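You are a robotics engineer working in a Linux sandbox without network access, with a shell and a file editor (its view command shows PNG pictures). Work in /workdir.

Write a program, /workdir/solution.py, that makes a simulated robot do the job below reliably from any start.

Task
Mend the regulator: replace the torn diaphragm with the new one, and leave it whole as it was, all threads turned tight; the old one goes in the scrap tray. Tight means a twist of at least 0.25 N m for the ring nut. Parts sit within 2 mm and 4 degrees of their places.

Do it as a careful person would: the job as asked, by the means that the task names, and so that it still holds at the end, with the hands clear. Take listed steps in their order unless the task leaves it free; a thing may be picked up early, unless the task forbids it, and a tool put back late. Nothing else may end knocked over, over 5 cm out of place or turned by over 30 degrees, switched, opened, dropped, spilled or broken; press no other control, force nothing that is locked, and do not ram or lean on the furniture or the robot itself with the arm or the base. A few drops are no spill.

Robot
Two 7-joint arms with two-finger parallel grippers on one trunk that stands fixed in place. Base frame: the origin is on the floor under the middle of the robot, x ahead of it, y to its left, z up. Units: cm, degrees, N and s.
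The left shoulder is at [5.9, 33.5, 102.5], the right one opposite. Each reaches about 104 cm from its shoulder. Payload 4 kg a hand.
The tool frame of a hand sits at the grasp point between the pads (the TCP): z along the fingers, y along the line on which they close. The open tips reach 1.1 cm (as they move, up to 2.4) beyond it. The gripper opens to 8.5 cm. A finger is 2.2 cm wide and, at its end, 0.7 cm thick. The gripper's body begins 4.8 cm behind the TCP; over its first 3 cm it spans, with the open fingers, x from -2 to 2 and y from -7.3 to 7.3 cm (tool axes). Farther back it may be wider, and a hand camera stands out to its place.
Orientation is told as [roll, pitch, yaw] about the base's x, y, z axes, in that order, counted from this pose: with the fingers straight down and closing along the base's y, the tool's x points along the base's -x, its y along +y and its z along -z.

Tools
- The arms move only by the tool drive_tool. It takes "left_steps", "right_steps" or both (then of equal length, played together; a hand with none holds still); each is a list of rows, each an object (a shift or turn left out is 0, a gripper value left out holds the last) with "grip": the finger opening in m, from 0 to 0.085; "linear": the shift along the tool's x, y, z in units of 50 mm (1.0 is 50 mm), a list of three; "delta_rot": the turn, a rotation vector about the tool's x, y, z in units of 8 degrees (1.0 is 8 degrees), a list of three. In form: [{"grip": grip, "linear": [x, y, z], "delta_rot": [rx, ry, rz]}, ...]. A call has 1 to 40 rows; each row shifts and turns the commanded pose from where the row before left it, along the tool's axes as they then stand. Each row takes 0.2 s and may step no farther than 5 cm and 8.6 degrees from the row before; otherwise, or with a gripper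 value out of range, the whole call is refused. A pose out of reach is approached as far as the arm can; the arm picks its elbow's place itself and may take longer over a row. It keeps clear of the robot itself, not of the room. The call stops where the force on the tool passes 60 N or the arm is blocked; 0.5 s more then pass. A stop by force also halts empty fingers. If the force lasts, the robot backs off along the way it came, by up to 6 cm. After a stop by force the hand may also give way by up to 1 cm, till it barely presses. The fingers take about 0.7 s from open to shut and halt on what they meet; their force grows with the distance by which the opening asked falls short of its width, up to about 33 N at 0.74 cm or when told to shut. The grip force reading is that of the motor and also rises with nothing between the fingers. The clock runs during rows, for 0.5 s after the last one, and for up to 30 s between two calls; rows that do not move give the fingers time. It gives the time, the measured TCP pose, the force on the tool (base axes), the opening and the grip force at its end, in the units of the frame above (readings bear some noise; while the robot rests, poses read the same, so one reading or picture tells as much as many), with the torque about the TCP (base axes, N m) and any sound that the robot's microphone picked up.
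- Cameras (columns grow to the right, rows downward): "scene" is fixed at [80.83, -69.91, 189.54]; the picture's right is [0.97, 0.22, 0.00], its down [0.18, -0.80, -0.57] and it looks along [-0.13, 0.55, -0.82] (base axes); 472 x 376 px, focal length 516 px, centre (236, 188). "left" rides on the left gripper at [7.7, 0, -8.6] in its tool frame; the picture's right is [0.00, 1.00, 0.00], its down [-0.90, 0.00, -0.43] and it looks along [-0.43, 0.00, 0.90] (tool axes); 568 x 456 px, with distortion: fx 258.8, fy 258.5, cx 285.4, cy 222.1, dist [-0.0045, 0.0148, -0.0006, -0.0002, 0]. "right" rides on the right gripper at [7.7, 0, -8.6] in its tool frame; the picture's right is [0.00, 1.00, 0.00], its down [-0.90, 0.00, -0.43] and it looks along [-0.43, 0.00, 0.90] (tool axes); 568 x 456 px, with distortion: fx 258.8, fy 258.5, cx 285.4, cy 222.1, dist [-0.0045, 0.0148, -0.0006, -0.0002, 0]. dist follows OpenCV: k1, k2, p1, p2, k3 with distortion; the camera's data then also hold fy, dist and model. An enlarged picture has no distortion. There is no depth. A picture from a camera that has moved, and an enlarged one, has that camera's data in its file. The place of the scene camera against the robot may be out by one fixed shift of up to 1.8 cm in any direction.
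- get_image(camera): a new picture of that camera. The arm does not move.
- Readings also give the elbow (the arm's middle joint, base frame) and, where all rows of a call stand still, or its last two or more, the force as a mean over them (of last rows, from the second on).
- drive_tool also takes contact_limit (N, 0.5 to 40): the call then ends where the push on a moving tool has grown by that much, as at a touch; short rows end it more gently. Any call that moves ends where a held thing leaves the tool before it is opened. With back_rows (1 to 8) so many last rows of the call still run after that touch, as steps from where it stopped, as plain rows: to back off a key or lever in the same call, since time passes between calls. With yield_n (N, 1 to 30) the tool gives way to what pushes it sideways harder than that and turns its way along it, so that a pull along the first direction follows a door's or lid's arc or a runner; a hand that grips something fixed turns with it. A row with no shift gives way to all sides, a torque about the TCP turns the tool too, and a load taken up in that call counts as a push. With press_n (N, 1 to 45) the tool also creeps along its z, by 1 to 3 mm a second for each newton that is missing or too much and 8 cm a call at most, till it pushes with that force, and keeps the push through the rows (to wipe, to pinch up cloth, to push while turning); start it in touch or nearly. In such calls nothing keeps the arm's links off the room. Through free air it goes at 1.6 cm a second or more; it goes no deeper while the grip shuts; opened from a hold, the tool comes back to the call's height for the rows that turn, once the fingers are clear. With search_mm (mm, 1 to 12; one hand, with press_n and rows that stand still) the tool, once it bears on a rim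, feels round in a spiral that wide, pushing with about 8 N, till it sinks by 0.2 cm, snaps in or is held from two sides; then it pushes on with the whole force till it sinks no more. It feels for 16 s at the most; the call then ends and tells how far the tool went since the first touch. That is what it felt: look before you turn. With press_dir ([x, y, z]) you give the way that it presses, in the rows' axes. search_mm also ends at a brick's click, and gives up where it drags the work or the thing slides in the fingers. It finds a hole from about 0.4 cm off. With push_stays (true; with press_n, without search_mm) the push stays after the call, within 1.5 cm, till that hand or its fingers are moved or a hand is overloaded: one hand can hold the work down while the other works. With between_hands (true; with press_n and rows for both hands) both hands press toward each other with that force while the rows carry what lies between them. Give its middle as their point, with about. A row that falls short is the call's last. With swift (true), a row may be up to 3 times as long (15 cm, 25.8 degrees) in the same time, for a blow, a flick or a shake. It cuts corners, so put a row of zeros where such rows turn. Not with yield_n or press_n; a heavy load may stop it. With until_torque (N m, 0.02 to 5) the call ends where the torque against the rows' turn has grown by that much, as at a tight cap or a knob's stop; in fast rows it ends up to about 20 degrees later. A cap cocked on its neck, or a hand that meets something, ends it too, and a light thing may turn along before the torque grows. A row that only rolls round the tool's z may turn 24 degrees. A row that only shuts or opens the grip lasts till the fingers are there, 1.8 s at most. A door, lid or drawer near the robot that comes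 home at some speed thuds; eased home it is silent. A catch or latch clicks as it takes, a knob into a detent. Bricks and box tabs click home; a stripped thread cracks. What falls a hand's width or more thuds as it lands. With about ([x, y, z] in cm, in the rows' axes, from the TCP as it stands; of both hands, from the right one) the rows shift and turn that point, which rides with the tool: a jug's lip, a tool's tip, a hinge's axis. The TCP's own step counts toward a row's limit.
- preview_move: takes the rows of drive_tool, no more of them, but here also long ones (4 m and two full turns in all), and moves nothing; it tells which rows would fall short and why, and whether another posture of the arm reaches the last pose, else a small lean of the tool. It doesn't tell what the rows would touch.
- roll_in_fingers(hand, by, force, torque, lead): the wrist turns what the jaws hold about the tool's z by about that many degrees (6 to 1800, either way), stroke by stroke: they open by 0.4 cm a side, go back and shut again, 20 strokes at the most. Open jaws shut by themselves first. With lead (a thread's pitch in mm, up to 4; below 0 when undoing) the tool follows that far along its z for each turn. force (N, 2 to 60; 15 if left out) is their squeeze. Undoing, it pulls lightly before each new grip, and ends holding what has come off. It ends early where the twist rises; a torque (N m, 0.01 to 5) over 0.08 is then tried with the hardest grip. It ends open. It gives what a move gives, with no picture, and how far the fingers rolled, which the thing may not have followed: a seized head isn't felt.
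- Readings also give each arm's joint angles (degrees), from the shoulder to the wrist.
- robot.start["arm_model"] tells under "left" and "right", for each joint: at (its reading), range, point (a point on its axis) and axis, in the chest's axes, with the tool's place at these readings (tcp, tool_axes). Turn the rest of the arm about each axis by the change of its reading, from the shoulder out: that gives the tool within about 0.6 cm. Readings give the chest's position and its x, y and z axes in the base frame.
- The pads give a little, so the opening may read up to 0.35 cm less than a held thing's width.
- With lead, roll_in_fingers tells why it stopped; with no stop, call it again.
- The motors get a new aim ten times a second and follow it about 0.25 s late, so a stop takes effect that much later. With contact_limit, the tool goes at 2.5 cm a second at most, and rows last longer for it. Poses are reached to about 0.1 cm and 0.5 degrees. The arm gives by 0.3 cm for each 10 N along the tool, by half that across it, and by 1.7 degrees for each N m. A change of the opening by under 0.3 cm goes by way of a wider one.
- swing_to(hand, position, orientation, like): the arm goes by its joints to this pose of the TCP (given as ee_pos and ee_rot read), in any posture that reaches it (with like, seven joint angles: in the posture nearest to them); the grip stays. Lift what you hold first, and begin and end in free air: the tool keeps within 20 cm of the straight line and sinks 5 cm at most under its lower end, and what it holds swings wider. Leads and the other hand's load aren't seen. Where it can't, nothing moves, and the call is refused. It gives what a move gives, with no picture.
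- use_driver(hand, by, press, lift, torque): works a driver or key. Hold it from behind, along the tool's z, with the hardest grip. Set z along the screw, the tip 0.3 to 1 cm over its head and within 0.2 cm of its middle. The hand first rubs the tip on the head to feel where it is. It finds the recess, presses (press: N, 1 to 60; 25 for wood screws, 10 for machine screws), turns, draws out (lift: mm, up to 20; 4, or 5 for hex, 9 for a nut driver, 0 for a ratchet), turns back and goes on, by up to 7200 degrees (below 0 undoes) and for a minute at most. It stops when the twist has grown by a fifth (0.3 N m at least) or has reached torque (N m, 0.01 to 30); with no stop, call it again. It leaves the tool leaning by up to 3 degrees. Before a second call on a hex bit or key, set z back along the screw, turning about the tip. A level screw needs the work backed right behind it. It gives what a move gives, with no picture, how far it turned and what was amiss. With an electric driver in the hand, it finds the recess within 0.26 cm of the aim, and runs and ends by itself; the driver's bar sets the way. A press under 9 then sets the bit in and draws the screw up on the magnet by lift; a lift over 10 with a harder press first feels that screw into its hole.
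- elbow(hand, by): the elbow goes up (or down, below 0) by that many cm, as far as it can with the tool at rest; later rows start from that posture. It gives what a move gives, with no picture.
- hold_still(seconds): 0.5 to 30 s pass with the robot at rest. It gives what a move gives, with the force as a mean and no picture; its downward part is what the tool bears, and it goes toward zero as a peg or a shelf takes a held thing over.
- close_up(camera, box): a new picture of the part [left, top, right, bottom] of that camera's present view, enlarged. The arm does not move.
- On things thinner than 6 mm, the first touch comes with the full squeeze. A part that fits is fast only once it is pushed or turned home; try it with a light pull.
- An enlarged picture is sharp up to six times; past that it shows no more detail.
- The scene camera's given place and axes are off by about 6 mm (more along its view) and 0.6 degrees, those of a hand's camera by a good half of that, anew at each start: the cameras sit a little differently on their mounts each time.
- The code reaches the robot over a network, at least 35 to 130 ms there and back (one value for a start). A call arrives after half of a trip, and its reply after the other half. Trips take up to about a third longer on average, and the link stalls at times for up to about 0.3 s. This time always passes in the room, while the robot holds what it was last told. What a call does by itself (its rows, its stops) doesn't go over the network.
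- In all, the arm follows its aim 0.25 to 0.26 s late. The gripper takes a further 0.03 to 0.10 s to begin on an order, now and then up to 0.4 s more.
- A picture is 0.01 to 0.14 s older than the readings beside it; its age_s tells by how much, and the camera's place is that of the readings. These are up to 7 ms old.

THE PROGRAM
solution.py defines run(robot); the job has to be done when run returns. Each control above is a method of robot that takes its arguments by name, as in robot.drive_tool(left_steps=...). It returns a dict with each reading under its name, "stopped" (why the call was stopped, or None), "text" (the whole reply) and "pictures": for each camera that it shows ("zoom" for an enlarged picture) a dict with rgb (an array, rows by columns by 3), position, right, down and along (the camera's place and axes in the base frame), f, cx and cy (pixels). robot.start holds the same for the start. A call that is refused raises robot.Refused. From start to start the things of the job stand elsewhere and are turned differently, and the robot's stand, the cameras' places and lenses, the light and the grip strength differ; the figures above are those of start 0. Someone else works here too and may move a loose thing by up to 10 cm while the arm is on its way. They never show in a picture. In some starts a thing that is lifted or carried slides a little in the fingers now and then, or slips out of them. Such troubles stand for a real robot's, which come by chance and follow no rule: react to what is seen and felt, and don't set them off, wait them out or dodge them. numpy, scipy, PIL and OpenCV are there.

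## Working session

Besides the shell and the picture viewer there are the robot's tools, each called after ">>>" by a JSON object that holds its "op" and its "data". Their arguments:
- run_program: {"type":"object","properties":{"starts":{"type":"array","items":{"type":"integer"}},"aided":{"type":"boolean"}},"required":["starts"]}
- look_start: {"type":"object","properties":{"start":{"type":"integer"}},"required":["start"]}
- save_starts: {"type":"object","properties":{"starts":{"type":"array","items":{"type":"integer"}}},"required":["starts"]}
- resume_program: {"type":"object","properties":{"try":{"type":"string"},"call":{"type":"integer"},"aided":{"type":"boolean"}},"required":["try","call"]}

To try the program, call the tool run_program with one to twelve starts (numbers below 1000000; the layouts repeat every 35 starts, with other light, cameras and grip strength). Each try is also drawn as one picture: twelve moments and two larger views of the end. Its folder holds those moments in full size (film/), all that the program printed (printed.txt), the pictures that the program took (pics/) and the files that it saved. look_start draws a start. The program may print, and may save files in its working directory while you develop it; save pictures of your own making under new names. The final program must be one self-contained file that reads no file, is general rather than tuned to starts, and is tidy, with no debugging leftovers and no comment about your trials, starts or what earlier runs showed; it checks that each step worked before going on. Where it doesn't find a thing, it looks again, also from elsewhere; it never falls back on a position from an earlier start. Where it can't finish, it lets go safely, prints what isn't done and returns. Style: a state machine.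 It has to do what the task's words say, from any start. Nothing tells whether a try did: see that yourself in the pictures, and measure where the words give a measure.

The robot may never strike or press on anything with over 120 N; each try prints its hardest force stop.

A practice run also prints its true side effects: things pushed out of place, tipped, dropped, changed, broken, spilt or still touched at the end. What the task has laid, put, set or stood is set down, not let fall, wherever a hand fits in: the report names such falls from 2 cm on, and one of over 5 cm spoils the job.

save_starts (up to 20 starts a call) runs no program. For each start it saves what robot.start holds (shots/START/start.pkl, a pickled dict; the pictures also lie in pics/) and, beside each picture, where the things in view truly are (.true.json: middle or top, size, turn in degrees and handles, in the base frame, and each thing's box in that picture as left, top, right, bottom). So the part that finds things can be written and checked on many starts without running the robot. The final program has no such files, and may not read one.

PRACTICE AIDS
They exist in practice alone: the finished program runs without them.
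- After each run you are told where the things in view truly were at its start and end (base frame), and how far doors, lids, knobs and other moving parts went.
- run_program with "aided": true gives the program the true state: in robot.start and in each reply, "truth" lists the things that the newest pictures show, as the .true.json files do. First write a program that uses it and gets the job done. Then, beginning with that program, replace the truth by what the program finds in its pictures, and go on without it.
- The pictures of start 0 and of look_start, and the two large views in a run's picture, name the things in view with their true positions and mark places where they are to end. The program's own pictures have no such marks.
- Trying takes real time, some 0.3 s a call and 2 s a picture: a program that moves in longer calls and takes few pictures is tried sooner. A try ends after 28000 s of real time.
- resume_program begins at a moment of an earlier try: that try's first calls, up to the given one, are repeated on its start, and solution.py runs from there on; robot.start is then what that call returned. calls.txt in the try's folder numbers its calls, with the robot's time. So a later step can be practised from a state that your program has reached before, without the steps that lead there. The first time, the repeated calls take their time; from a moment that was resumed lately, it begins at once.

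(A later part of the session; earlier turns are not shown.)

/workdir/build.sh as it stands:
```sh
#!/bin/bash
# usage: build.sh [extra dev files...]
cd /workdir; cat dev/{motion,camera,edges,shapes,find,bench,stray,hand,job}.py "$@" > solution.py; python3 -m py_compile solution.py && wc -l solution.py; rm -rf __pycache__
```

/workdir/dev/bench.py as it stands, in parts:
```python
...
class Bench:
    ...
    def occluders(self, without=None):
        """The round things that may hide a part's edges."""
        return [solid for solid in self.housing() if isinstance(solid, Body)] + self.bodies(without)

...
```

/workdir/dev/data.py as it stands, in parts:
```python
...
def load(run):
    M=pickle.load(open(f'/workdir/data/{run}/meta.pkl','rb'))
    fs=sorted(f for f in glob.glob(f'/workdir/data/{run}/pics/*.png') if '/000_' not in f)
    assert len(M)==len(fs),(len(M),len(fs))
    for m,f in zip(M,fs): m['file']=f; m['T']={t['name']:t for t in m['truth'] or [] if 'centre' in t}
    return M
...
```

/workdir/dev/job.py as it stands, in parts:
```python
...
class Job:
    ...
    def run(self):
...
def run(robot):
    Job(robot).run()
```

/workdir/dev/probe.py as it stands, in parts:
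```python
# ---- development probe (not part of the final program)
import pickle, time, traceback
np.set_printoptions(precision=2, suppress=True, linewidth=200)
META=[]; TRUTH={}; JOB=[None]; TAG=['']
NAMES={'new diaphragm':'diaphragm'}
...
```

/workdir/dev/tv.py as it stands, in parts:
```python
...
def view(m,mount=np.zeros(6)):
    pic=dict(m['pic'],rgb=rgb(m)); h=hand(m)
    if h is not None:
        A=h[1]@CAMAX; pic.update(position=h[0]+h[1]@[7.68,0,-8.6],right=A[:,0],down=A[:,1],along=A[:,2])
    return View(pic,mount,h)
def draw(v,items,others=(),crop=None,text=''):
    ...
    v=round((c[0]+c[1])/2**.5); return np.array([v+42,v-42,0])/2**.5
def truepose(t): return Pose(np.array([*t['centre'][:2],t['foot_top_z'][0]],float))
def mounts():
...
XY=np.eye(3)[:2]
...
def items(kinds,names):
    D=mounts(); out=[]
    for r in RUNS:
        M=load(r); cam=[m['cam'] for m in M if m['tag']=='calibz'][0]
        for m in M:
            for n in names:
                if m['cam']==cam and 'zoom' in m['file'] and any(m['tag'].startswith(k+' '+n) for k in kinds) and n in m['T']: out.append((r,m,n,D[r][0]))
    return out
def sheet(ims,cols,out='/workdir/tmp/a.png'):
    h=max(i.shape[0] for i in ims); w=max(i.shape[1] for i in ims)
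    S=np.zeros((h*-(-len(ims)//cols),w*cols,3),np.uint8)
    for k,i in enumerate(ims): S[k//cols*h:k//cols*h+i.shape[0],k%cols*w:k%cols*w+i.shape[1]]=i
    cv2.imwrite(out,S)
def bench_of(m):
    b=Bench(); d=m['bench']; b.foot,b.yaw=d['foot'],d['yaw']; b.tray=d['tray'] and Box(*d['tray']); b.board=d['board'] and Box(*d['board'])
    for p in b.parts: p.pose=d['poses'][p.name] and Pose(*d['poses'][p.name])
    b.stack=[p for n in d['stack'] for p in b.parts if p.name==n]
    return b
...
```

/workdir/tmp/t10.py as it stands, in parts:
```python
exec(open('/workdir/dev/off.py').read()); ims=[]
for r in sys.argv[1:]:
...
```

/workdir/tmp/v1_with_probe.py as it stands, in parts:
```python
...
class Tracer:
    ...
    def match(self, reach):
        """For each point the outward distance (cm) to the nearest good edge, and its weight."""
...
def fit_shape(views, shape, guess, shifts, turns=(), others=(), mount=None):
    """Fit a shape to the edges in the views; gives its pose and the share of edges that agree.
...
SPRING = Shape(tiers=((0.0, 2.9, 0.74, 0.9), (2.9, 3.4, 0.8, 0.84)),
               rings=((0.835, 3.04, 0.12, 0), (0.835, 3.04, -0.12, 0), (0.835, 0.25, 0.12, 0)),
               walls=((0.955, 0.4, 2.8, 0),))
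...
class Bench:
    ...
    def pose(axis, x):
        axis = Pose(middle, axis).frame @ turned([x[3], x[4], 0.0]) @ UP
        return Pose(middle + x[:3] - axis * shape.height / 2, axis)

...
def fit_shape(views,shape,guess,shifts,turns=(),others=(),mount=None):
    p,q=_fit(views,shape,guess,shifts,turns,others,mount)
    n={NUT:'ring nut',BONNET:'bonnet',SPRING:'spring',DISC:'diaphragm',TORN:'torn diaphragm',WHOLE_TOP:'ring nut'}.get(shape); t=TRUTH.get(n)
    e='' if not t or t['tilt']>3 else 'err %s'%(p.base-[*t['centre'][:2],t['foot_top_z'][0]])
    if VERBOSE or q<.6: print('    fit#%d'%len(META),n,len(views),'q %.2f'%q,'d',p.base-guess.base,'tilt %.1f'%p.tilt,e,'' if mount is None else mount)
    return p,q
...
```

View /workdir/runs/027_start3/film.png

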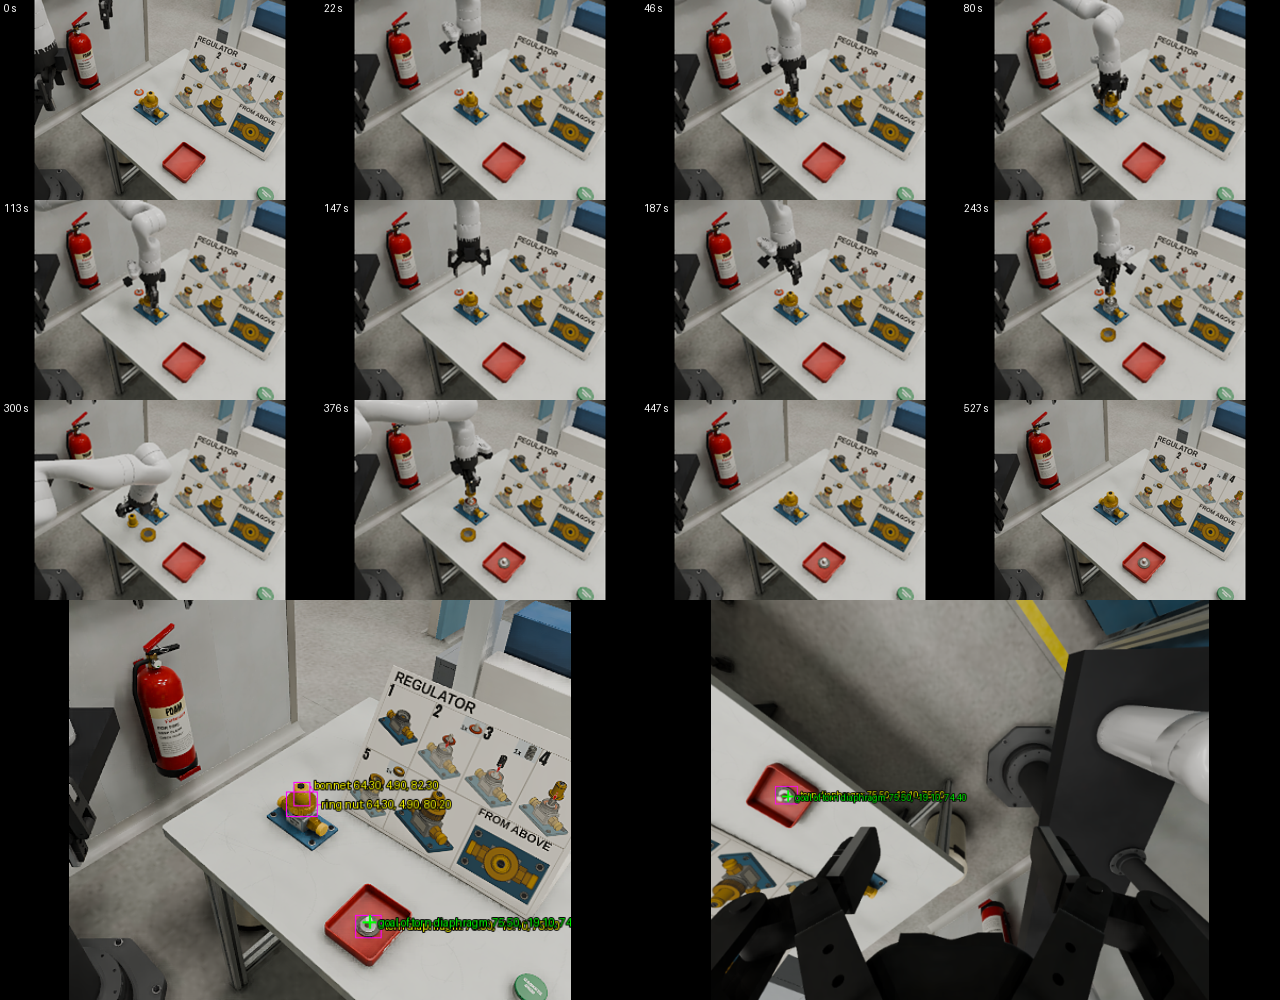

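```bash
cd /workdir && cp solution.py tmp/fallback1.py && cat runs/027_start3/calls.txt | cut -c1-150 | sed -n 1,130p
```

```text
1 0.2 s get_image
2 1.2 s drive_tool
3 4.2 s drive_tool
4 9.0 s drive_tool
5 9.8 s drive_tool
6 9.8 s get_image
7 11.8 s drive_tool
8 12.6 s drive_tool
9 12.6 s get_image
10 15.2 s drive_tool
11 15.3 s close_up
12 15.4 s get_image
13 18.0 s drive_tool
14 18.0 s close_up
15 22.2 s drive_tool
16 22.3 s close_up
17 22.3 s get_image
18 26.3 s drive_tool
19 26.4 s close_up
20 28.7 s drive_tool
21 29.5 s drive_tool
22 29.7 s close_up
23 32.1 s drive_tool
24 32.2 s close_up
25 32.2 s get_image
26 34.2 s drive_tool
27 34.2 s close_up
28 46.1 s drive_tool
29 49.1 s drive_tool
30 50.8 s drive_tool
31 51.5 s drive_tool
32 59.1 s drive_tool
33 59.9 s drive_tool
34 61.2 s drive_tool
35 62.0 s drive_tool
36 63.4 s drive_tool
37 68.6 s drive_tool
38 69.3 s drive_tool
39 71.0 s drive_tool
40 71.9 s drive_tool
41 79.5 s drive_tool
42 80.3 s drive_tool
43 81.6 s drive_tool
44 82.5 s drive_tool
45 84.3 s drive_tool
46 89.5 s drive_tool
47 90.3 s drive_tool
48 92.0 s drive_tool
49 93.5 s drive_tool
50 101.1 s drive_tool
51 101.8 s drive_tool
52 103.2 s drive_tool
53 104.0 s drive_tool
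54 106.5 s drive_tool
55 111.8 s drive_tool
56 112.6 s drive_tool
57 114.2 s drive_tool
58 115.0 s drive_tool
59 122.6 s drive_tool
60 123.3 s drive_tool
61 124.7 s drive_tool
62 127.1 s drive_tool
63 128.5 s drive_tool
64 129.8 s drive_tool
65 131.0 s drive_tool
66 138.2 s drive_tool
67 138.9 s drive_tool
68 139.0 s close_up
69 142.8 s drive_tool
70 142.8 s close_up
71 146.6 s drive_tool
72 147.4 s drive_tool
73 147.4 s close_up
74 157.5 s drive_tool
75 160.6 s drive_tool
76 162.3 s drive_tool
77 163.0 s drive_tool
78 170.6 s drive_tool
79 171.3 s drive_tool
80 172.7 s drive_tool
81 175.4 s drive_tool
82 176.8 s drive_tool
83 178.1 s drive_tool
84 179.5 s drive_tool
85 186.8 s drive_tool
86 186.8 s close_up
87 190.6 s drive_tool
88 190.7 s close_up
89 194.5 s drive_tool
90 194.5 s close_up
91 204.8 s drive_tool
92 207.8 s drive_tool
93 209.4 s drive_tool
94 210.2 s drive_tool
95 217.8 s drive_tool
96 218.5 s drive_tool
97 219.9 s drive_tool
98 221.6 s drive_tool
99 223.8 s drive_tool
100 226.6 s drive_tool
101 228.3 s drive_tool
102 229.4 s drive_tool
103 230.8 s drive_tool
104 232.1 s drive_tool
105 232.8 s drive_tool
106 232.9 s close_up
107 237.2 s drive_tool
108 238.2 s drive_tool
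109 240.1 s drive_tool
110 241.2 s drive_tool
111 242.9 s drive_tool
112 244.9 s drive_tool
113 247.4 s drive_tool
114 249.5 s drive_tool
115 250.5 s drive_tool
116 251.7 s drive_tool
117 252.9 s drive_tool
118 253.2 s close_up
119 255.2 s drive_tool
120 255.9 s drive_tool
121 257.1 s drive_tool
122 258.8 s drive_tool
123 260.0 s drive_tool
124 261.3 s drive_tool
125 263.6 s drive_tool
126 265.5 s drive_tool
127 267.6 s drive_tool
128 268.6 s drive_tool
129 269.9 s drive_tool
130 271.1 s drive_tool
```

```bash
cd /workdir && python3 - <<'E'
s=open('dev/probe.py').read()
s=s.replace("META=[]; TRUTH={}","""import builtins
def print(*a,**k):
    with open('log.txt','a') as f: builtins.print(*a,**k,file=f)
    if len(a)==1 and str(a[0]).startswith(('Not done','The regulator is','Traceback')) or (len(a)==1 and re.match('[A-Z_]+: ',str(a[0]))): builtins.print(str(a[0])[-400:])
META=[]; TRUTH={}""").replace("import pickle, time, traceback","import pickle, time, traceback, re")
open('dev/probe.py','w').write(s)
E
cat keep.sh dev/data.py; ./build.sh dev/probe.py
```

```text
#!/bin/bash
# keep.sh 025 : copy runs to data (pics + meta only)
cd /workdir; for d in runs/$1_*; do n=$(basename $d); mkdir -p data/$n; cp -r $d/pics $d/meta.pkl $d/printed.txt data/$n/ 2>/dev/null; done; du -sh data | cut -f1; df -h /workdir | tail -1
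import pickle,glob,cv2,numpy as np
def load(run):
    M=pickle.load(open(f'/workdir/data/{run}/meta.pkl','rb'))
    fs=sorted(f for f in glob.glob(f'/workdir/data/{run}/pics/*.png') if '/000_' not in f)
    assert len(M)==len(fs),(len(M),len(fs))
    for m,f in zip(M,fs): m['file']=f; m['T']={t['name']:t for t in m['truth'] or [] if 'centre' in t}
    return M
def rgb(m): return cv2.imread(m['file'])[:,:,::-1].copy()
1931 solution.py
```

>>> {"op": "run_program", "data": {"starts": [2,5,6,12,15,17], "aided": true}}

```text
start 2: the program ran to its end; ended at 235 s after 125 calls; force stops 0; side effects: none; picture: runs/028_start2/film.png
truly, at the start (base frame, cm): diaphragm middle [67.4, -20.6, 75.1], turned 65.0 degrees; bonnet middle [57.3, -2.1, 82.3], turned -45.0 degrees; ring nut middle [57.3, -2.1, 80.2], turned -45.0 degrees; scrap tray top [88.1, -20.5, 74.4], turned -30.0 degrees
truly, at the end (base frame, cm): diaphragm middle [67.4, -20.6, 75.1], turned 65.0 degrees; spring middle [65.4, -8.1, 75.7], turned -60.0 degrees; bonnet middle [75.7, -8.2, 76.4], turned -45.0 degrees; ring nut middle [66.3, 1.9, 74.8], turned -22.0 degrees; torn diaphragm middle [88.1, -20.5, 75.5], turned -45.0 degrees; scrap tray top [88.1, -20.4, 74.4], turned -30.0 degrees
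truly, parts that move: brown kit box inner wall turns from 90 (shut) to 0 (open) degrees: 0 at the start, 0 to 0 on the way, 0 at the end; brown kit box left front ear turns from 90 (shut) to 0 (open) degrees: -0 at the start, -0 to -0 on the way, -0 at the end; brown kit box front wall turns from 90 (shut) to 0 (open) degrees: -0 at the start, -0 to -0 on the way, -0 at the end; brown kit box right front ear turns from 90 (shut) to 0 (open) degrees: -0 at the start, -0 to -0 on the way, -0 at the end
FIT: the new diaphragm is not where it was
LAY_ASIDE: there is no way to move the new diaphragm
LAY_ASIDE: there is no way to move the new diaphragm
Not done: the new diaphragm is not in its place; the spring is not in its place; the bonnet is not in its place; the ring nut is not in its place; the ring nut is not tightened

start 5: the program ran to its end; ended at 1360 s after 1148 calls; force stops 0; side effects: none; picture: runs/028_start5/film.png
truly, at the start (base frame, cm): diaphragm middle [71.0, -20.5, 75.1], turned -146.0 degrees; bonnet middle [64.3, 5.0, 82.3], turned -45.0 degrees; ring nut middle [64.3, 5.0, 80.2], turned -45.0 degrees; scrap tray top [77.6, -7.6, 74.4], turned -44.0 degrees; scrap tray middle [77.6, -7.6, 75.2], turned -44.0 degrees
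truly, at the end (base frame, cm): diaphragm middle [64.7, 5.1, 81.3], turned -127.0 degrees; bonnet middle [64.0, 4.9, 82.8], turned -24.0 degrees; ring nut middle [63.8, 4.8, 83.8], turned 52.0 degrees; torn diaphragm middle [77.6, -7.7, 75.5], turned -45.0 degrees; scrap tray top [77.7, -7.6, 74.4], turned -44.0 degrees
truly, parts that move: brown kit box inner wall turns from 90 (shut) to 0 (open) degrees: 0 at the start, 0 to 0 on the way, 0 at the end; brown kit box wall top turns from 90 (shut) to 0 (open) degrees: -0 at the start, -0 to -0 on the way, -0 at the end
FIT: the ring nut does not go in
FIT: the ring nut does not go in
FIT: the ring nut does not go in
FIT: the ring nut does not go in
FIT: the ring nut does not go in
FIT: the ring nut does not go in
FIT: the ring nut does not go in
FIT: the ring nut does not go in
FIT: the ring nut does not go in
FIT: the ring nut does not go in
Not done: the ring nut is not in its place; the ring nut is not tightened

start 6: the program ran to its end; ended at 406 s after 244 calls; force stops 0; side effects: none; picture: runs/028_start6/film.png
truly, at the start (base frame, cm): diaphragm middle [67.0, -15.9, 75.1], turned -137.0 degrees; bonnet middle [64.3, 4.9, 82.3], turned -45.0 degrees; ring nut middle [64.3, 4.9, 80.2], turned -45.0 degrees; scrap tray top [84.7, -8.9, 74.4], turned -98.0 degrees
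truly, at the end (base frame, cm): bonnet middle [64.4, 4.9, 82.3], turned -45.0 degrees; ring nut middle [64.3, 4.9, 80.2], turned -24.0 degrees; torn diaphragm middle [84.9, -8.7, 75.5], turned -45.0 degrees; scrap tray top [84.8, -8.9, 74.4], turned -98.0 degrees
truly, parts that move: brown kit box inner wall turns from 90 (shut) to 0 (open) degrees: 0 at the start, 0 to 0 on the way, 0 at the end; brown kit box wall top turns from 90 (shut) to 0 (open) degrees: -0 at the start, -0 to -0 on the way, -0 at the end; brown kit box left front ear turns from 90 (shut) to 0 (open) degrees: -0 at the start, -0 to -0 on the way, -0 at the end; brown kit box front wall turns from 90 (shut) to 0 (open) degrees: -0 at the start, -0 to -0 on the way, -0 at the end
The regulator is mended.

start 12: the program ran to its end; ended at 269 s after 161 calls; force stops 0; side effects: reg nut on the floor; picture: runs/028_start12/film.png
truly, at the start (base frame, cm): diaphragm middle [84.3, -7.6, 75.1], turned 163.0 degrees; bonnet middle [64.3, 5.0, 82.3], turned -45.0 degrees; ring nut middle [64.3, 5.0, 80.2], turned -45.0 degrees; scrap tray top [61.2, -6.6, 74.4], turned 152.0 degrees; scrap tray middle [61.2, -6.6, 75.2], turned 152.0 degrees
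truly, at the end (base frame, cm): diaphragm middle [84.3, -7.6, 75.1], turned 163.0 degrees; bonnet middle [64.4, 5.0, 82.3], turned -44.0 degrees; ring nut middle [22.0, 32.3, 0.8], turned 35.0 degrees; torn diaphragm middle [64.3, 5.0, 80.7], turned -45.0 degrees; scrap tray top [61.2, -6.6, 74.4], turned 152.0 degrees
truly, parts that move: brown kit box inner wall turns from 90 (shut) to 0 (open) degrees: 0 at the start, 0 to 0 on the way, 0 at the end; brown kit box wall top turns from 90 (shut) to 0 (open) degrees: -0 at the start, -0 to -0 on the way, -0 at the end; brown kit box right front ear turns from 90 (shut) to 0 (open) degrees: -0 at the start, -0 to -0 on the way, -0 at the end; brown kit box front wall turns from 90 (shut) to 0 (open) degrees: -0 at the start, -0 to -0 on the way, -0 at the end; brown kit box left front ear turns from 90 (shut) to 0 (open) degrees: -0 at the start, -0 to -0 on the way, -0 at the end; brown kit box right side turns from 90 (shut) to 0 (open) degrees: 0 at the start, 0 to 0 on the way, 0 at the end
LAY_ASIDE: the ring nut is not in the fingers
SEARCH: the ring nut is nowhere to be seen
SEARCH: the ring nut is nowhere to be seen
Not done: the new diaphragm is not in its place; the ring nut is not in its place; the torn diaphragm is not in the scrap tray; the ring nut is not tightened

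start 15: the program ran to its end; ended at 368 s after 192 calls; force stops 0; side effects: none; picture: runs/028_start15/film.png
truly, at the start (base frame, cm): diaphragm middle [67.1, 33.1, 75.1], turned 69.0 degrees; bonnet middle [52.0, 44.0, 82.3], turned 0.0 degrees; ring nut middle [52.0, 44.0, 80.2], turned 0.0 degrees; scrap tray top [66.5, 46.6, 74.4], turned 137.0 degrees
truly, at the end (base frame, cm): diaphragm middle [52.0, 44.0, 80.7], turned 70.0 degrees; spring middle [52.0, 43.9, 81.8], turned -89.0 degrees; bonnet middle [52.0, 44.0, 82.3], turned 0.0 degrees; ring nut middle [52.0, 44.0, 80.2], turned 23.0 degrees; torn diaphragm middle [66.4, 46.5, 75.5], turned 0.0 degrees; scrap tray top [66.5, 46.6, 74.4], turned 137.0 degrees
The regulator is mended.

start 17: the program ran to its end; ended at 324 s after 177 calls; force stops 0; side effects: none; picture: runs/028_start17/film.png
truly, at the start (base frame, cm): diaphragm middle [75.7, -22.9, 75.1], turned -90.0 degrees; bonnet middle [64.3, 5.0, 82.3], turned -45.0 degrees; ring nut middle [64.3, 5.0, 80.2], turned -45.0 degrees; scrap tray top [83.1, -13.8, 74.4], turned -69.0 degrees
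truly, at the end (base frame, cm): diaphragm middle [70.4, -21.1, 75.1], turned -92.0 degrees; spring middle [60.4, 15.0, 75.7], turned -120.0 degrees; bonnet middle [57.2, -1.1, 76.4], turned -44.0 degrees; ring nut middle [63.4, -7.1, 74.8], turned -21.0 degrees; torn diaphragm middle [83.3, -13.8, 75.5], turned -60.0 degrees; scrap tray top [83.2, -13.8, 74.4], turned -69.0 degrees
truly, parts that move: brown kit box inner wall turns from 90 (shut) to 0 (open) degrees: 0 at the start, 0 to 0 on the way, 0 at the end; brown kit box front wall turns from 90 (shut) to 0 (open) degrees: -0 at the start, -0 to -0 on the way, -0 at the end; brown kit box left front ear turns from 90 (shut) to 0 (open) degrees: -0 at the start, -0 to -0 on the way, -0 at the end; brown kit box right front ear turns from 90 (shut) to 0 (open) degrees: -0 at the start, -0 to -0 on the way, -0 at the end; brown kit box wall top turns from 90 (shut) to 0 (open) degrees: -0 at the start, -0 to -0 on the way, -0 at the end
SCRAP: there is no way to set the torn diaphragm down
FIT: the new diaphragm is not in the fingers
LAY_ASIDE: there is no way to move the new diaphragm
LAY_ASIDE: there is no way to move the new diaphragm
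Not done: the new diaphragm is not in its place; the spring is not in its place; the bonnet is not in its place; the ring nut is not in its place; the ring nut is not tightened
```

```bash
cd /workdir && sed -i 's#\$d/printed.txt#$d/printed.txt $d/log.txt $d/calls.txt#' keep.sh && ./keep.sh 028; cat runs/028_start2/log.txt | cut -c1-200; echo ------; cat runs/028_start17/log.txt | cut -c1-200
```

```text
280M
/dev/vda        252G  2.6G   79G   4% /
0 SURVEY 
    fit#6 ring nut 2 q 0.57 d [ 0.2  -0.18 -1.  ] tilt 0.0 err [-0.    0.1  -0.12] 
    fit#13 ring nut 7 q 0.84 d [-0.02 -0.12  0.13] tilt 0.0 err [-0.02 -0.02  0.02] [0.04 0.16 0.37 0.31 0.14 0.02]
33 UNSCREW 
121 LAY_ASIDE ring nut
    drop right [66.28  1.88 74.02] slant 0 lean 0 twist 126
    lower 0.03
    fit#14 ring nut 1 q 0.94 d [-0.05 -0.    0.  ] tilt 0.0 err [-0.03 -0.01  0.02] 
134 LAY_ASIDE bonnet
    drop right [70.28 -6.12 74.02] slant -0 lean 0 twist 7
    lower 0.09
    fit#15 bonnet 1 q 0.83 d [0.06 0.05 0.  ] tilt 0.0 err [0.06 0.04 0.02] 
154 LAY_ASIDE spring
    drop right [65.28 -8.12 74.02] slant -0 lean 0 twist -8
    lower -0.10
    fit#16 spring 1 q 0.63 d [ 0.13 -0.03  0.  ] tilt 0.0 err [ 0.07 -0.01  0.02] 
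173 SCRAP 
    drop right [ 88.33 -20.6   74.42] slant 25 lean 25 twist 21
    drop right [ 88.13 -20.48  74.42] slant 25 lean 25 twist 21
    lower -0.07
    fit#18 torn diaphragm 1 q 0.95 d [ 0.01 -0.    0.  ] tilt 0.0 err [0.04 0.03 0.02] 
196 FIT new diaphragm
    fit#19 diaphragm 1 q 0.19 d [ 0.11 -1.16  0.  ] tilt 0.0 err [0.15 0.7  0.02] 
FIT: the new diaphragm is not where it was
198 SEARCH new diaphragm
    fit#24 diaphragm 3 q 0.88 d [ 0.01  0.   -0.05] tilt 0.4 err [ 0.    0.01 -0.03] 
    fit#24 diaphragm 3 q 0.98 d [-0.01  0.01  0.18] tilt 177.6 err [0.01 0.01 0.55] 
    fit#24 diaphragm 3 q 0.99 d [-0.01  0.    0.23] tilt 178.2 err [0.   0.01 0.59] 
    fit#24 diaphragm 3 q 0.88 d [ 0.01  0.   -0.05] tilt 0.2 err [ 0.    0.01 -0.03] 
  LOCATE#24 new diaphragm at [ 67.28 -20.5   74.52] -> (array([ 67.44, -20.59,  73.5 ]), 'tilt 178') true ([67.4, -20.6, 75.1], 0) 1.7s
213 LAY_ASIDE new diaphragm
LAY_ASIDE: there is no way to move the new diaphragm
213 LAY_ASIDE new diaphragm
LAY_ASIDE: there is no way to move the new diaphragm
213 LAY_ASIDE new diaphragm
Not done: the new diaphragm is not in its place; the spring is not in its place; the bonnet is not in its place; the ring nut is not in its place; the ring nut is not tightened
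cpu 26
------
0 SURVEY 
    fit#6 ring nut 2 q 0.82 d [-0.03 -0.12 -0.54] tilt 0.0 err [0.01 0.02 0.05] 
    fit#13 ring nut 7 q 0.81 d [ 0.03 -0.05  0.02] tilt 0.0 err [ 0.05 -0.04  0.06] [-0.14  0.04  0.07  0.25  0.36  0.38]
38 UNSCREW 
128 LAY_ASIDE ring nut
    drop left [63.35 -7.04 74.06] slant -0 lean 0 twist 134
    lower -0.05
    fit#14 ring nut 1 q 0.69 d [-0.05 -0.02  0.  ] tilt 0.0 err [-0.06  0.05  0.06] 
141 LAY_ASIDE bonnet
    drop left [57.35 -1.04 74.06] slant 0 lean 0 twist 3
    lower -0.01
    fit#15 bonnet 1 q 0.81 d [-0.06 -0.12  0.  ] tilt 0.0 err [-0.   -0.01  0.06] 
164 LAY_ASIDE spring
    drop left [60.35 14.96 74.06] slant -0 lean 0 twist -87
    lower 0.04
    fit#16 spring 1 q 0.65 d [-0.05 -0.21  0.  ] tilt 0.0 err [-0.08 -0.17  0.06] 
185 SCRAP 
    fit#26 bonnet 7 q 0.77 d [-0.03  0.03 -0.08] tilt 0.0 err [-0.03  0.03 -0.01] [ 0.1  -0.29 -0.08  0.13 -0.53  0.3 ]
    drop right [ 83.08 -14.03  74.46] slant 15 lean 15 twist 1
SCRAP: there is no way to set the torn diaphragm down
233 LAY_ASIDE torn diaphragm
    drop right [51.35  4.96 74.06] slant 15 lean 15 twist -25
    lower 0.49
    fit#28 torn diaphragm 1 q 0.87 d [0.06 0.03 0.  ] tilt 0.0 err [-0.01 -0.04  0.06] 
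248 SCRAP 
    fit#29 torn diaphragm 1 q 0.93 d [ 0.   -0.03  0.  ] tilt 0.0 err [-0.   -0.07  0.06] 
    drop right [ 83.2  -13.85  74.46] slant 20 lean 20 twist 1
    drop right [ 83.05 -13.73  74.46] slant 20 lean 20 twist 1
    lower 0.01
    fit#31 torn diaphragm 1 q 0.97 d [0.05 0.03 0.  ] tilt 0.0 err [-0.05  0.03  0.06] 
272 FIT new diaphragm
    fit#32 diaphragm 1 q 0.94 d [ 0.39 -0.67  0.  ] tilt 0.0 err [0.09 0.   0.06] 
FIT: the new diaphragm is not in the fingers
282 SEARCH new diaphragm
    fit#37 diaphragm 3 q 0.58 d [ 0.01 -0.   -0.09] tilt 0.8 err [ 0.   -0.   -0.01] 
    fit#37 diaphragm 3 q 0.78 d [0.   0.02 0.17] tilt 173.6 err [0.   0.02 0.6 ] 
    fit#37 diaphragm 3 q 0.78 d [0.   0.01 0.18] tilt 173.8 err [0.   0.02 0.61] 
    fit#37 diaphragm 3 q 0.58 d [ 0.01 -0.   -0.09] tilt 0.9 err [ 0.   -0.   -0.01] 
  LOCATE#37 new diaphragm at [ 70.47 -21.2   74.56] -> (array([ 70.37, -20.96,  73.51]), 'tilt 174') true ([70.4, -21.1, 75.1], 0) 1.7s
302 LAY_ASIDE new diaphragm
LAY_ASIDE: there is no way to move the new diaphragm
302 LAY_ASIDE new diaphragm
LAY_ASIDE: there is no way to move the new diaphragm
302 LAY_ASIDE new diaphragm
Not done: the new diaphragm is not in its place; the spring is not in its place; the bonnet is not in its place; the ring nut is not in its place; the ring nut is not tightened
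cpu 30
```

```bash
cd /workdir && head -70 runs/028_start5/log.txt | cut -c1-200; echo ------; cat runs/028_start12/log.txt | cut -c1-200 | head -40
```

```text
0 SURVEY 
    fit#6 ring nut 2 q 0.76 d [-0.04  0.1  -0.44] tilt 0.0 err [ 0.24  0.08 -0.38] 
    fit#13 ring nut 7 q 0.78 d [-0.18 -0.12  0.37] tilt 0.0 err [ 0.05 -0.04 -0.01] [ 0.23  0.15 -0.18  0.21 -0.07 -0.1 ]
32 UNSCREW 
119 LAY_ASIDE ring nut
    drop left [72.35 11.96 73.99] slant -0 lean 0 twist 132
    lower 0.05
    fit#14 ring nut 1 q 0.88 d [ 0.01 -0.    0.  ] tilt 0.0 err [-0.    0.03 -0.01] 
132 LAY_ASIDE bonnet
    drop left [72.35 19.96 73.99] slant -0 lean 0 twist -19
    lower -0.08
    fit#15 bonnet 1 q 0.72 d [ 0.01 -0.    0.  ] tilt 0.0 err [ 0.01 -0.03 -0.01] 
154 LAY_ASIDE spring
    drop left [66.35 12.96 73.99] slant -0 lean 0 twist -12
    lower 0.03
    fit#16 spring 1 q 0.61 d [0.04 0.05 0.  ] tilt 0.0 err [-0.01  0.06 -0.01] 
172 SCRAP 
    fit#26 bonnet 7 q 0.74 d [-0.07 -0.05  0.08] tilt 0.0 err [-0.06 -0.07  0.06] [ 0.14  0.39 -0.28 -0.15 -0.33  0.02]
    drop right [77.88 -7.66 74.39] slant 10 lean 10 twist 11
    drop right [77.64 -7.72 74.39] slant 10 lean 10 twist 11
    lower -0.08
    fit#28 torn diaphragm 1 q 0.95 d [-0.05 -0.05  0.  ] tilt 0.0 err [ 0.01 -0.08 -0.01] 
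227 FIT new diaphragm
    fit#29 diaphragm 1 q 0.75 d [ 0.22 -0.72  0.  ] tilt 0.0 err [-0.1  -0.12 -0.01] 
    drop right [64.35  4.96 79.49] slant -0 lean 0 twist -18
    fit#30 diaphragm 1 q 0.70 d [ 0.09 -0.05  0.08] tilt 0.0 err [ 0.1  -0.1   0.15] 
    lower 0.93
    fit#31 diaphragm 1 q 0.87 d [ 0.04 -0.01  0.06] tilt 0.1 err [ 0.05 -0.11  0.28] 
    lower 0.96
    lower 0.27
    fit#32 diaphragm 1 q 0.89 d [-0.02  0.01  0.16] tilt 0.5 err [ 0.04 -0.04  0.14] 
255 FIT spring
    fit#33 spring 1 q 0.67 d [-0.1  -0.22  0.  ] tilt 0.0 err [-0.11 -0.16 -0.01] 
    drop right [64.35  4.96 80.09] slant 10 lean 10 twist -3
    lower 1.56
    lower 1.65
    lower 1.56
    lower -0.02
    fit#34 spring 1 q 0.67 d [-0.02 -0.11  0.  ] tilt 0.0 err [-0.06 -0.06 -0.01] 
290 FIT bonnet
    fit#35 bonnet 1 q 0.78 d [-0.02  0.02  0.  ] tilt 0.0 err [-0.01 -0.01 -0.01] 
    drop left [64.35  4.96 79.89] slant 0 lean 0 twist -94
    fit#36 bonnet 1 q 0.71 d [-0.    0.06 -0.19] tilt 0.0 err [ 0.09  0.14 -0.2 ] 
    lower 0.32
    fit#37 bonnet 1 q 0.73 d [-0.06 -0.12 -0.03] tilt 0.1 err [-0.03 -0.02 -0.03] 
    fit#38 bonnet 1 q 0.74 d [-0.01 -0.01  0.16] tilt 0.3 err [-0.05 -0.05  0.15] 
321 FIT ring nut
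    fit#39 ring nut 1 q 0.80 d [ 0.02 -0.03  0.  ] tilt 0.0 err [ 0.02 -0.   -0.01] 
    drop left [64.35  4.96 79.99] slant -0 lean 0 twist 11
    fit#40 ring nut 1 q 0.77 d [-0.06 -0.02 -0.72] tilt 0.1 err [ 0.   -0.02 -0.04] 
    lower 3.54
    fit#41 ring nut 1 q 0.78 d [-0.03  0.01 -0.03] tilt 0.2 err [-0.02 -0.01 -0.09] 
    lower 3.48
    lower 3.29
    lower 3.26
    lower 3.26
    fit#42 ring nut 1 q 0.77 d [ 0.   -0.01  0.01] tilt 0.2 err [-0.01 -0.02 -0.04] 
    lower 3.23
    lower 3.21
    lower 3.50
    lower 3.52
    fit#43 ring nut 1 q 0.78 d [ 0.  0. -0.] tilt 0.2 err [ 0.04 -0.01 -0.08] 
    lower 3.53
    lower 3.32
    lower 3.28
    lower 3.40
    fit#44 ring nut 1 q 0.79 d [-0.01  0.   -0.01] tilt 0.2 err [ 0.01 -0.02 -0.02] 
    lower 3.60
    lower 3.63
    lower 3.49
------
0 SURVEY 
    fit#6 ring nut 2 q 0.52 d [ 0.04 -0.07 -0.75] tilt 0.0 err [ 0.17 -0.18  0.06] 
    fit#13 ring nut 7 q 0.81 d [-0.12  0.13 -0.07] tilt 0.0 err [ 0.05 -0.05 -0.01] [-0.1   0.23  0.3   0.18  0.07  0.11]
35 UNSCREW 
124 LAY_ASIDE ring nut
    drop left [58.35 15.95 73.99] slant 0 lean 0 twist -123
   ! 132.6 ['heard: thud, thud', 'stopped in row 29 (left hand): the held thing left the tool; the commanded pose is now the measured one']
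LAY_ASIDE: the ring nut is not in the fingers
136 SEARCH ring nut
    fit#29 bonnet 7 q 0.82 d [-0.    0.03  0.06] tilt 0.0 err [-0.05 -0.02  0.05] [-0.17 -0.06  0.38  0.22 -0.36 -0.6 ]
SEARCH: the ring nut is nowhere to be seen
210 SEARCH ring nut
SEARCH: the ring nut is nowhere to be seen
263 SEARCH ring nut
Not done: the new diaphragm is not in its place; the ring nut is not in its place; the torn diaphragm is not in the scrap tray; the ring nut is not tightened
cpu 11
```

```bash
cd /workdir && export OMP_NUM_THREADS=1 && cat > tmp/t11.py <<'E'
exec(open('/workdir/dev/off.py').read())
M=load('028_start5'); ims=[]
for i in (38,39,40,41,42,43):
    m=M[i-1]; ims.append(cv2.resize(rgb(m)[:,:,::-1],None,fx=.7,fy=.7)); print(i,m['tag'],{k:(t['centre'],t['tilt'],t['foot_top_z']) for k,t in m['T'].items() if k in('ring nut','bonnet')},m['now']['left_ee_pos'],m['now']['left_ft_force'],m['now']['left_finger_gap'])
sheet(ims,3)
for r in ('028_start2','028_start17'):
    M=load(r); last={}
    for i,m in enumerate(M):
        for k,t in m['T'].items():
            if k in last and np.abs(np.subtract(t['centre'],last[k])).max()>.5: print(r,i+1,m['now']['t'],m['tag'],k,last[k],t['centre'])
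            last[k]=t['centre']
E
python3 tmp/t11.py
```

```text
38 FIT bonnet {'bonnet': ([64.4, 5.0, 82.3], 0, [79.9, 84.6]), 'ring nut': ([72.4, 12.0, 74.8], 0, [74.0, 75.6])} [64.36, 4.91, 91.55] [0.3, -0.4, -0.7] 8.53
39 FIT ring nut {'bonnet': ([64.4, 5.0, 82.3], 0, [79.9, 84.6]), 'ring nut': ([72.4, 12.0, 74.8], 0, [74.0, 75.6])} [72.39, 12.03, 83.0] [0.2, 0.2, 0.8] 8.53
40 FIT ring nut {'bonnet': ([63.0, 3.7, 83.0], 45, [79.6, 86.3]), 'ring nut': ([64.2, 4.8, 85.8], 1, [85.0, 86.7])} [64.27, 4.8, 87.75] [-1.1, -1.1, 3.2] 5.62
41 FIT ring nut {'bonnet': ([64.0, 4.6, 82.8], 18, [79.8, 85.7]), 'ring nut': ([64.3, 5.0, 84.4], 1, [83.6, 85.3])} [64.37, 4.98, 86.33] [-0.2, 0.6, 0.5] 5.62
42 FIT ring nut {'bonnet': ([64.0, 4.7, 82.8], 18, [79.8, 85.8]), 'ring nut': ([64.2, 4.8, 84.2], 1, [83.3, 85.0])} [64.28, 4.78, 86.07] [-0.4, -1.7, 0.4] 5.62
43 FIT ring nut {'bonnet': ([64.0, 4.7, 82.8], 19, [79.8, 85.8]), 'ring nut': ([64.3, 5.0, 84.4], 1, [83.6, 85.3])} [64.43, 4.99, 86.33] [-0.2, -0.4, 0.0] 5.62
028_start2 14 133.6 LAY_ASIDE ring nut ring nut [57.3, -2.1, 80.2] [66.3, 1.9, 74.8]
028_start2 15 154.2 LAY_ASIDE bonnet bonnet [57.3, -2.1, 82.3] [70.4, -6.2, 76.4]
028_start2 16 172.8 LAY_ASIDE spring bonnet [70.4, -6.2, 76.4] [75.7, -8.2, 76.4]
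028_start2 18 195.8 SCRAP  torn diaphragm [88.2, -20.6, 80.5] [88.1, -20.5, 75.5]
028_start17 14 141.0 LAY_ASIDE ring nut ring nut [64.3, 5.0, 80.2] [63.4, -7.1, 74.8]
028_start17 15 163.6 LAY_ASIDE bonnet bonnet [64.3, 4.9, 82.3] [57.2, -1.1, 76.4]
028_start17 27 232.6 SCRAP  torn diaphragm [64.4, 5.0, 80.7] [83.1, -14.1, 80.0]
028_start17 28 247.7 LAY_ASIDE torn diaphragm torn diaphragm [83.1, -14.1, 80.0] [51.3, 5.0, 75.1]
028_start17 30 263.5 SCRAP  torn diaphragm [51.3, 5.0, 75.1] [83.2, -13.9, 80.6]
028_start17 31 271.9 SCRAP  torn diaphragm [83.2, -13.9, 80.6] [83.3, -13.8, 75.5]
028_start17 33 286.4 SEARCH new diaphragm diaphragm [75.7, -22.9, 75.1] [70.4, -21.1, 75.1]
```

View /workdir/tmp/a.png

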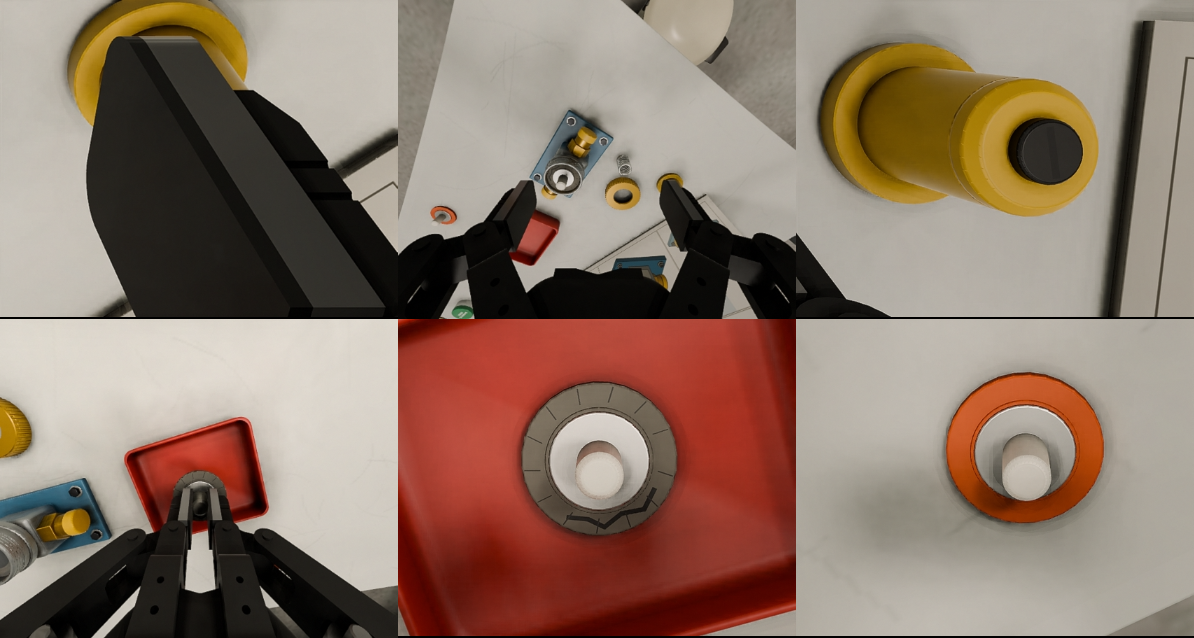

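```bash
cd /workdir && sed -i "s#fs=sorted(f for f in glob.glob(f'/workdir/data/{run}/pics/\*.png') if '/000_' not in f)#fs=sorted((f for f in glob.glob(f'/workdir/data/{run}/pics/*.png') if '/000_' not in f),key=lambda f:int(f.split('/')[-1].split('_')[0]))#" dev/data.py && grep -n "sorted" dev/data.py; for f in runs/01[6-9]*/printed.txt runs/02[0-7]*/printed.txt runs/028*/log.txt; do n=$(grep -c -i -E "left the tool|not in the fingers|lost|slip" $f); [ $n -gt 0 ] && { echo "== $f"; grep -i -B1 -E "left the tool|not in the fingers|lost|slip" $f | cut -c1-170 | head -8; }; done
```

```text
4:    fs=sorted((f for f in glob.glob(f'/workdir/data/{run}/pics/*.png') if '/000_' not in f),key=lambda f:int(f.split('/')[-1].split('_')[0]))
== runs/022_start5/printed.txt
transfer bonnet left lean 0   DIP bonnet way 169.7 2.94 0.1 [63.13 -6.82 88.63]
   ! 170.9 ['stopped in row 2 (left hand): the held thing left the tool; the commanded pose is now the measured one']
  was [-0.1   0.02  1.91]  hand bonnet way 170.9 off [-1.01  4.86 12.15] tilt 0 gap 0.01 35.0 LOST at [60.4, -2.8, 76.4]
== runs/023_start2/printed.txt
  placed bonnet [57.3, -2.2, 82.3] 0
transfer ring nut right lean 0    ! 448.0 ['stopped in row 6 (right hand): the held thing left the tool; the commanded pose is now the measured one']
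  DIP ring nut lift1 448.0 0.0 16.9 [ 56.39 -13.85  81.81]
  was [ 0.18 -0.03  1.19]  hand ring nut lift1 449.0 off [ 0.34 -0.28  6.99] tilt 0 gap 0.0 16.2 LOST at [56.7, -14.2, 74.8]
== runs/024_start1/printed.txt
    drop left [49.   53.   73.97] slant -0 lean 0 twist -10
   ! 149.9 ['stopped in row 2 (left hand): the held thing left the tool; the commanded pose is now the measured one']
LAY_ASIDE: the bonnet is not in the fingers
== runs/025_start1/printed.txt
    fit#28 ring nut 1 q 0.79 d [ 0.03 -0.02  0.  ] tilt 0.0 err [0.04 0.   0.  ] 
FIT: the ring nut is not in the fingers
== runs/026_start0/printed.txt
0 SURVEY ; 33 UNSCREW ; 121 LAY_ASIDE ring nut;   TESTDROP ring nut [-3.09 -3.13 13.61]
LAY_ASIDE: the ring nut is not in the fingers
--
   ! 183.8 ['heard: thud']
LAY_ASIDE: the bonnet is not in the fingers
== runs/026_start4/printed.txt
   ! 127.8 ['heard: thud, thud']
LAY_ASIDE: the ring nut is not in the fingers
== runs/026_start6/printed.txt
  TESTDROP ring nut [ 4.16  4.95 13.58]
LAY_ASIDE: the ring nut is not in the fingers
== runs/027_start3/printed.txt
LAY_ASIDE: the ring nut is not in the fingers
LAY_ASIDE: the ring nut is not in the fingers
FIT: the ring nut is not in the fingers
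== runs/028_start12/log.txt
    drop left [58.35 15.95 73.99] slant 0 lean 0 twist -123
   ! 132.6 ['heard: thud, thud', 'stopped in row 29 (left hand): the held thing left the tool; the commanded pose is now the measured one']
LAY_ASIDE: the ring nut is not in the fingers
== runs/028_start17/log.txt
    fit#32 diaphragm 1 q 0.94 d [ 0.39 -0.67  0.  ] tilt 0.0 err [0.09 0.   0.06] 
FIT: the new diaphragm is not in the fingers
```

```bash
cd /workdir && export OMP_NUM_THREADS=1
cat > tmp/t12.py <<'E'
exec(open('/workdir/dev/off.py').read()); ims=[]
for r in ['025_start1','028_start2','028_start5','028_start6','028_start15','028_start17']:
    M=load(r)
    for i,m in enumerate(M):
        if m['tag'] in('LAY_ASIDE spring','FIT spring') and 'zoom' in m['file'] and 'spring' in m['T']:
            v=view(m,m['mount']); t=m['T']['spring']; tp=truepose(t); b=bench_of(m)
            p,q=fit_shape([v],SPRING,b.spring.pose,.6*XY,(),b.occluders(b.spring))
            print(r,i+1,m['tag'],'cam',v.position-tp.base,'err',p.base-tp.base,'%.2f'%q,'guess',b.spring.pose.base-tp.base)
            ims.append(draw(v,[(SPRING,p)],crop=125,text=f'{r} {i+1}'))
sheet(ims,5)
E
python3 tmp/t12.py
```

```text
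025_start1 16 LAY_ASIDE spring cam [ 0.15  0.04 16.91] err [-0.14 -0.06  0.  ] 0.66 guess [0.03 0.05 0.  ]
025_start1 23 FIT spring cam [-0.09 -0.05 19.99] err [-0.03 -0.15  0.  ] 0.58 guess [-0.12 -0.07  0.  ]
025_start1 24 FIT spring cam [ 0.12 -0.16 16.04] err [0.09 0.06 0.  ] 0.73 guess [ 0.12 -0.1   0.  ]
028_start2 16 LAY_ASIDE spring cam [-0.19 -0.08 15.42] err [-0.02 -0.12  0.02] 0.65 guess [-0.06  0.01  0.02]
028_start5 16 LAY_ASIDE spring cam [-0.29  0.02 15.8 ] err [-0.03 -0.16 -0.01] 0.58 guess [-0.05  0.01 -0.01]
028_start5 33 FIT spring cam [-0.53 -0.05 17.07] err [-0.08 -0.14 -0.01] 0.70 guess [-0.01  0.06 -0.01]
028_start5 34 FIT spring cam [-0.28 -0.21 16.16] err [-0.08 -0.19 -0.01] 0.77 guess [-0.05  0.06 -0.01]
028_start6 16 LAY_ASIDE spring cam [-0.21 -0.18 15.13] err [-0.05  0.12 -0.02] 0.67 guess [-0.01 -0.09 -0.02]
028_start6 24 FIT spring cam [-0.3  -0.02 15.16] err [ 0.05 -0.   -0.02] 0.61 guess [-0.01  0.12 -0.02]
028_start6 25 FIT spring cam [-0.33 -0.04 15.12] err [ 0.01 -0.01 -0.02] 0.77 guess [-0.13 -0.06 -0.02]
028_start15 16 LAY_ASIDE spring cam [-0.39 -0.48 16.15] err [-0.1  -0.05  0.04] 0.67 guess [0.01 0.03 0.04]
028_start15 22 FIT spring cam [-0.47 -0.49 16.17] err [-0.12 -0.04  0.04] 0.66 guess [-0.03 -0.    0.04]
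028_start15 23 FIT spring cam [ 0.19  0.8  16.29] err [0.1  0.42 0.04] 0.75 guess [0.02 0.08 0.04]
028_start17 16 LAY_ASIDE spring cam [-0.1   0.24 15.7 ] err [-0.13 -0.16  0.06] 0.71 guess [-0.03  0.04  0.06]
```

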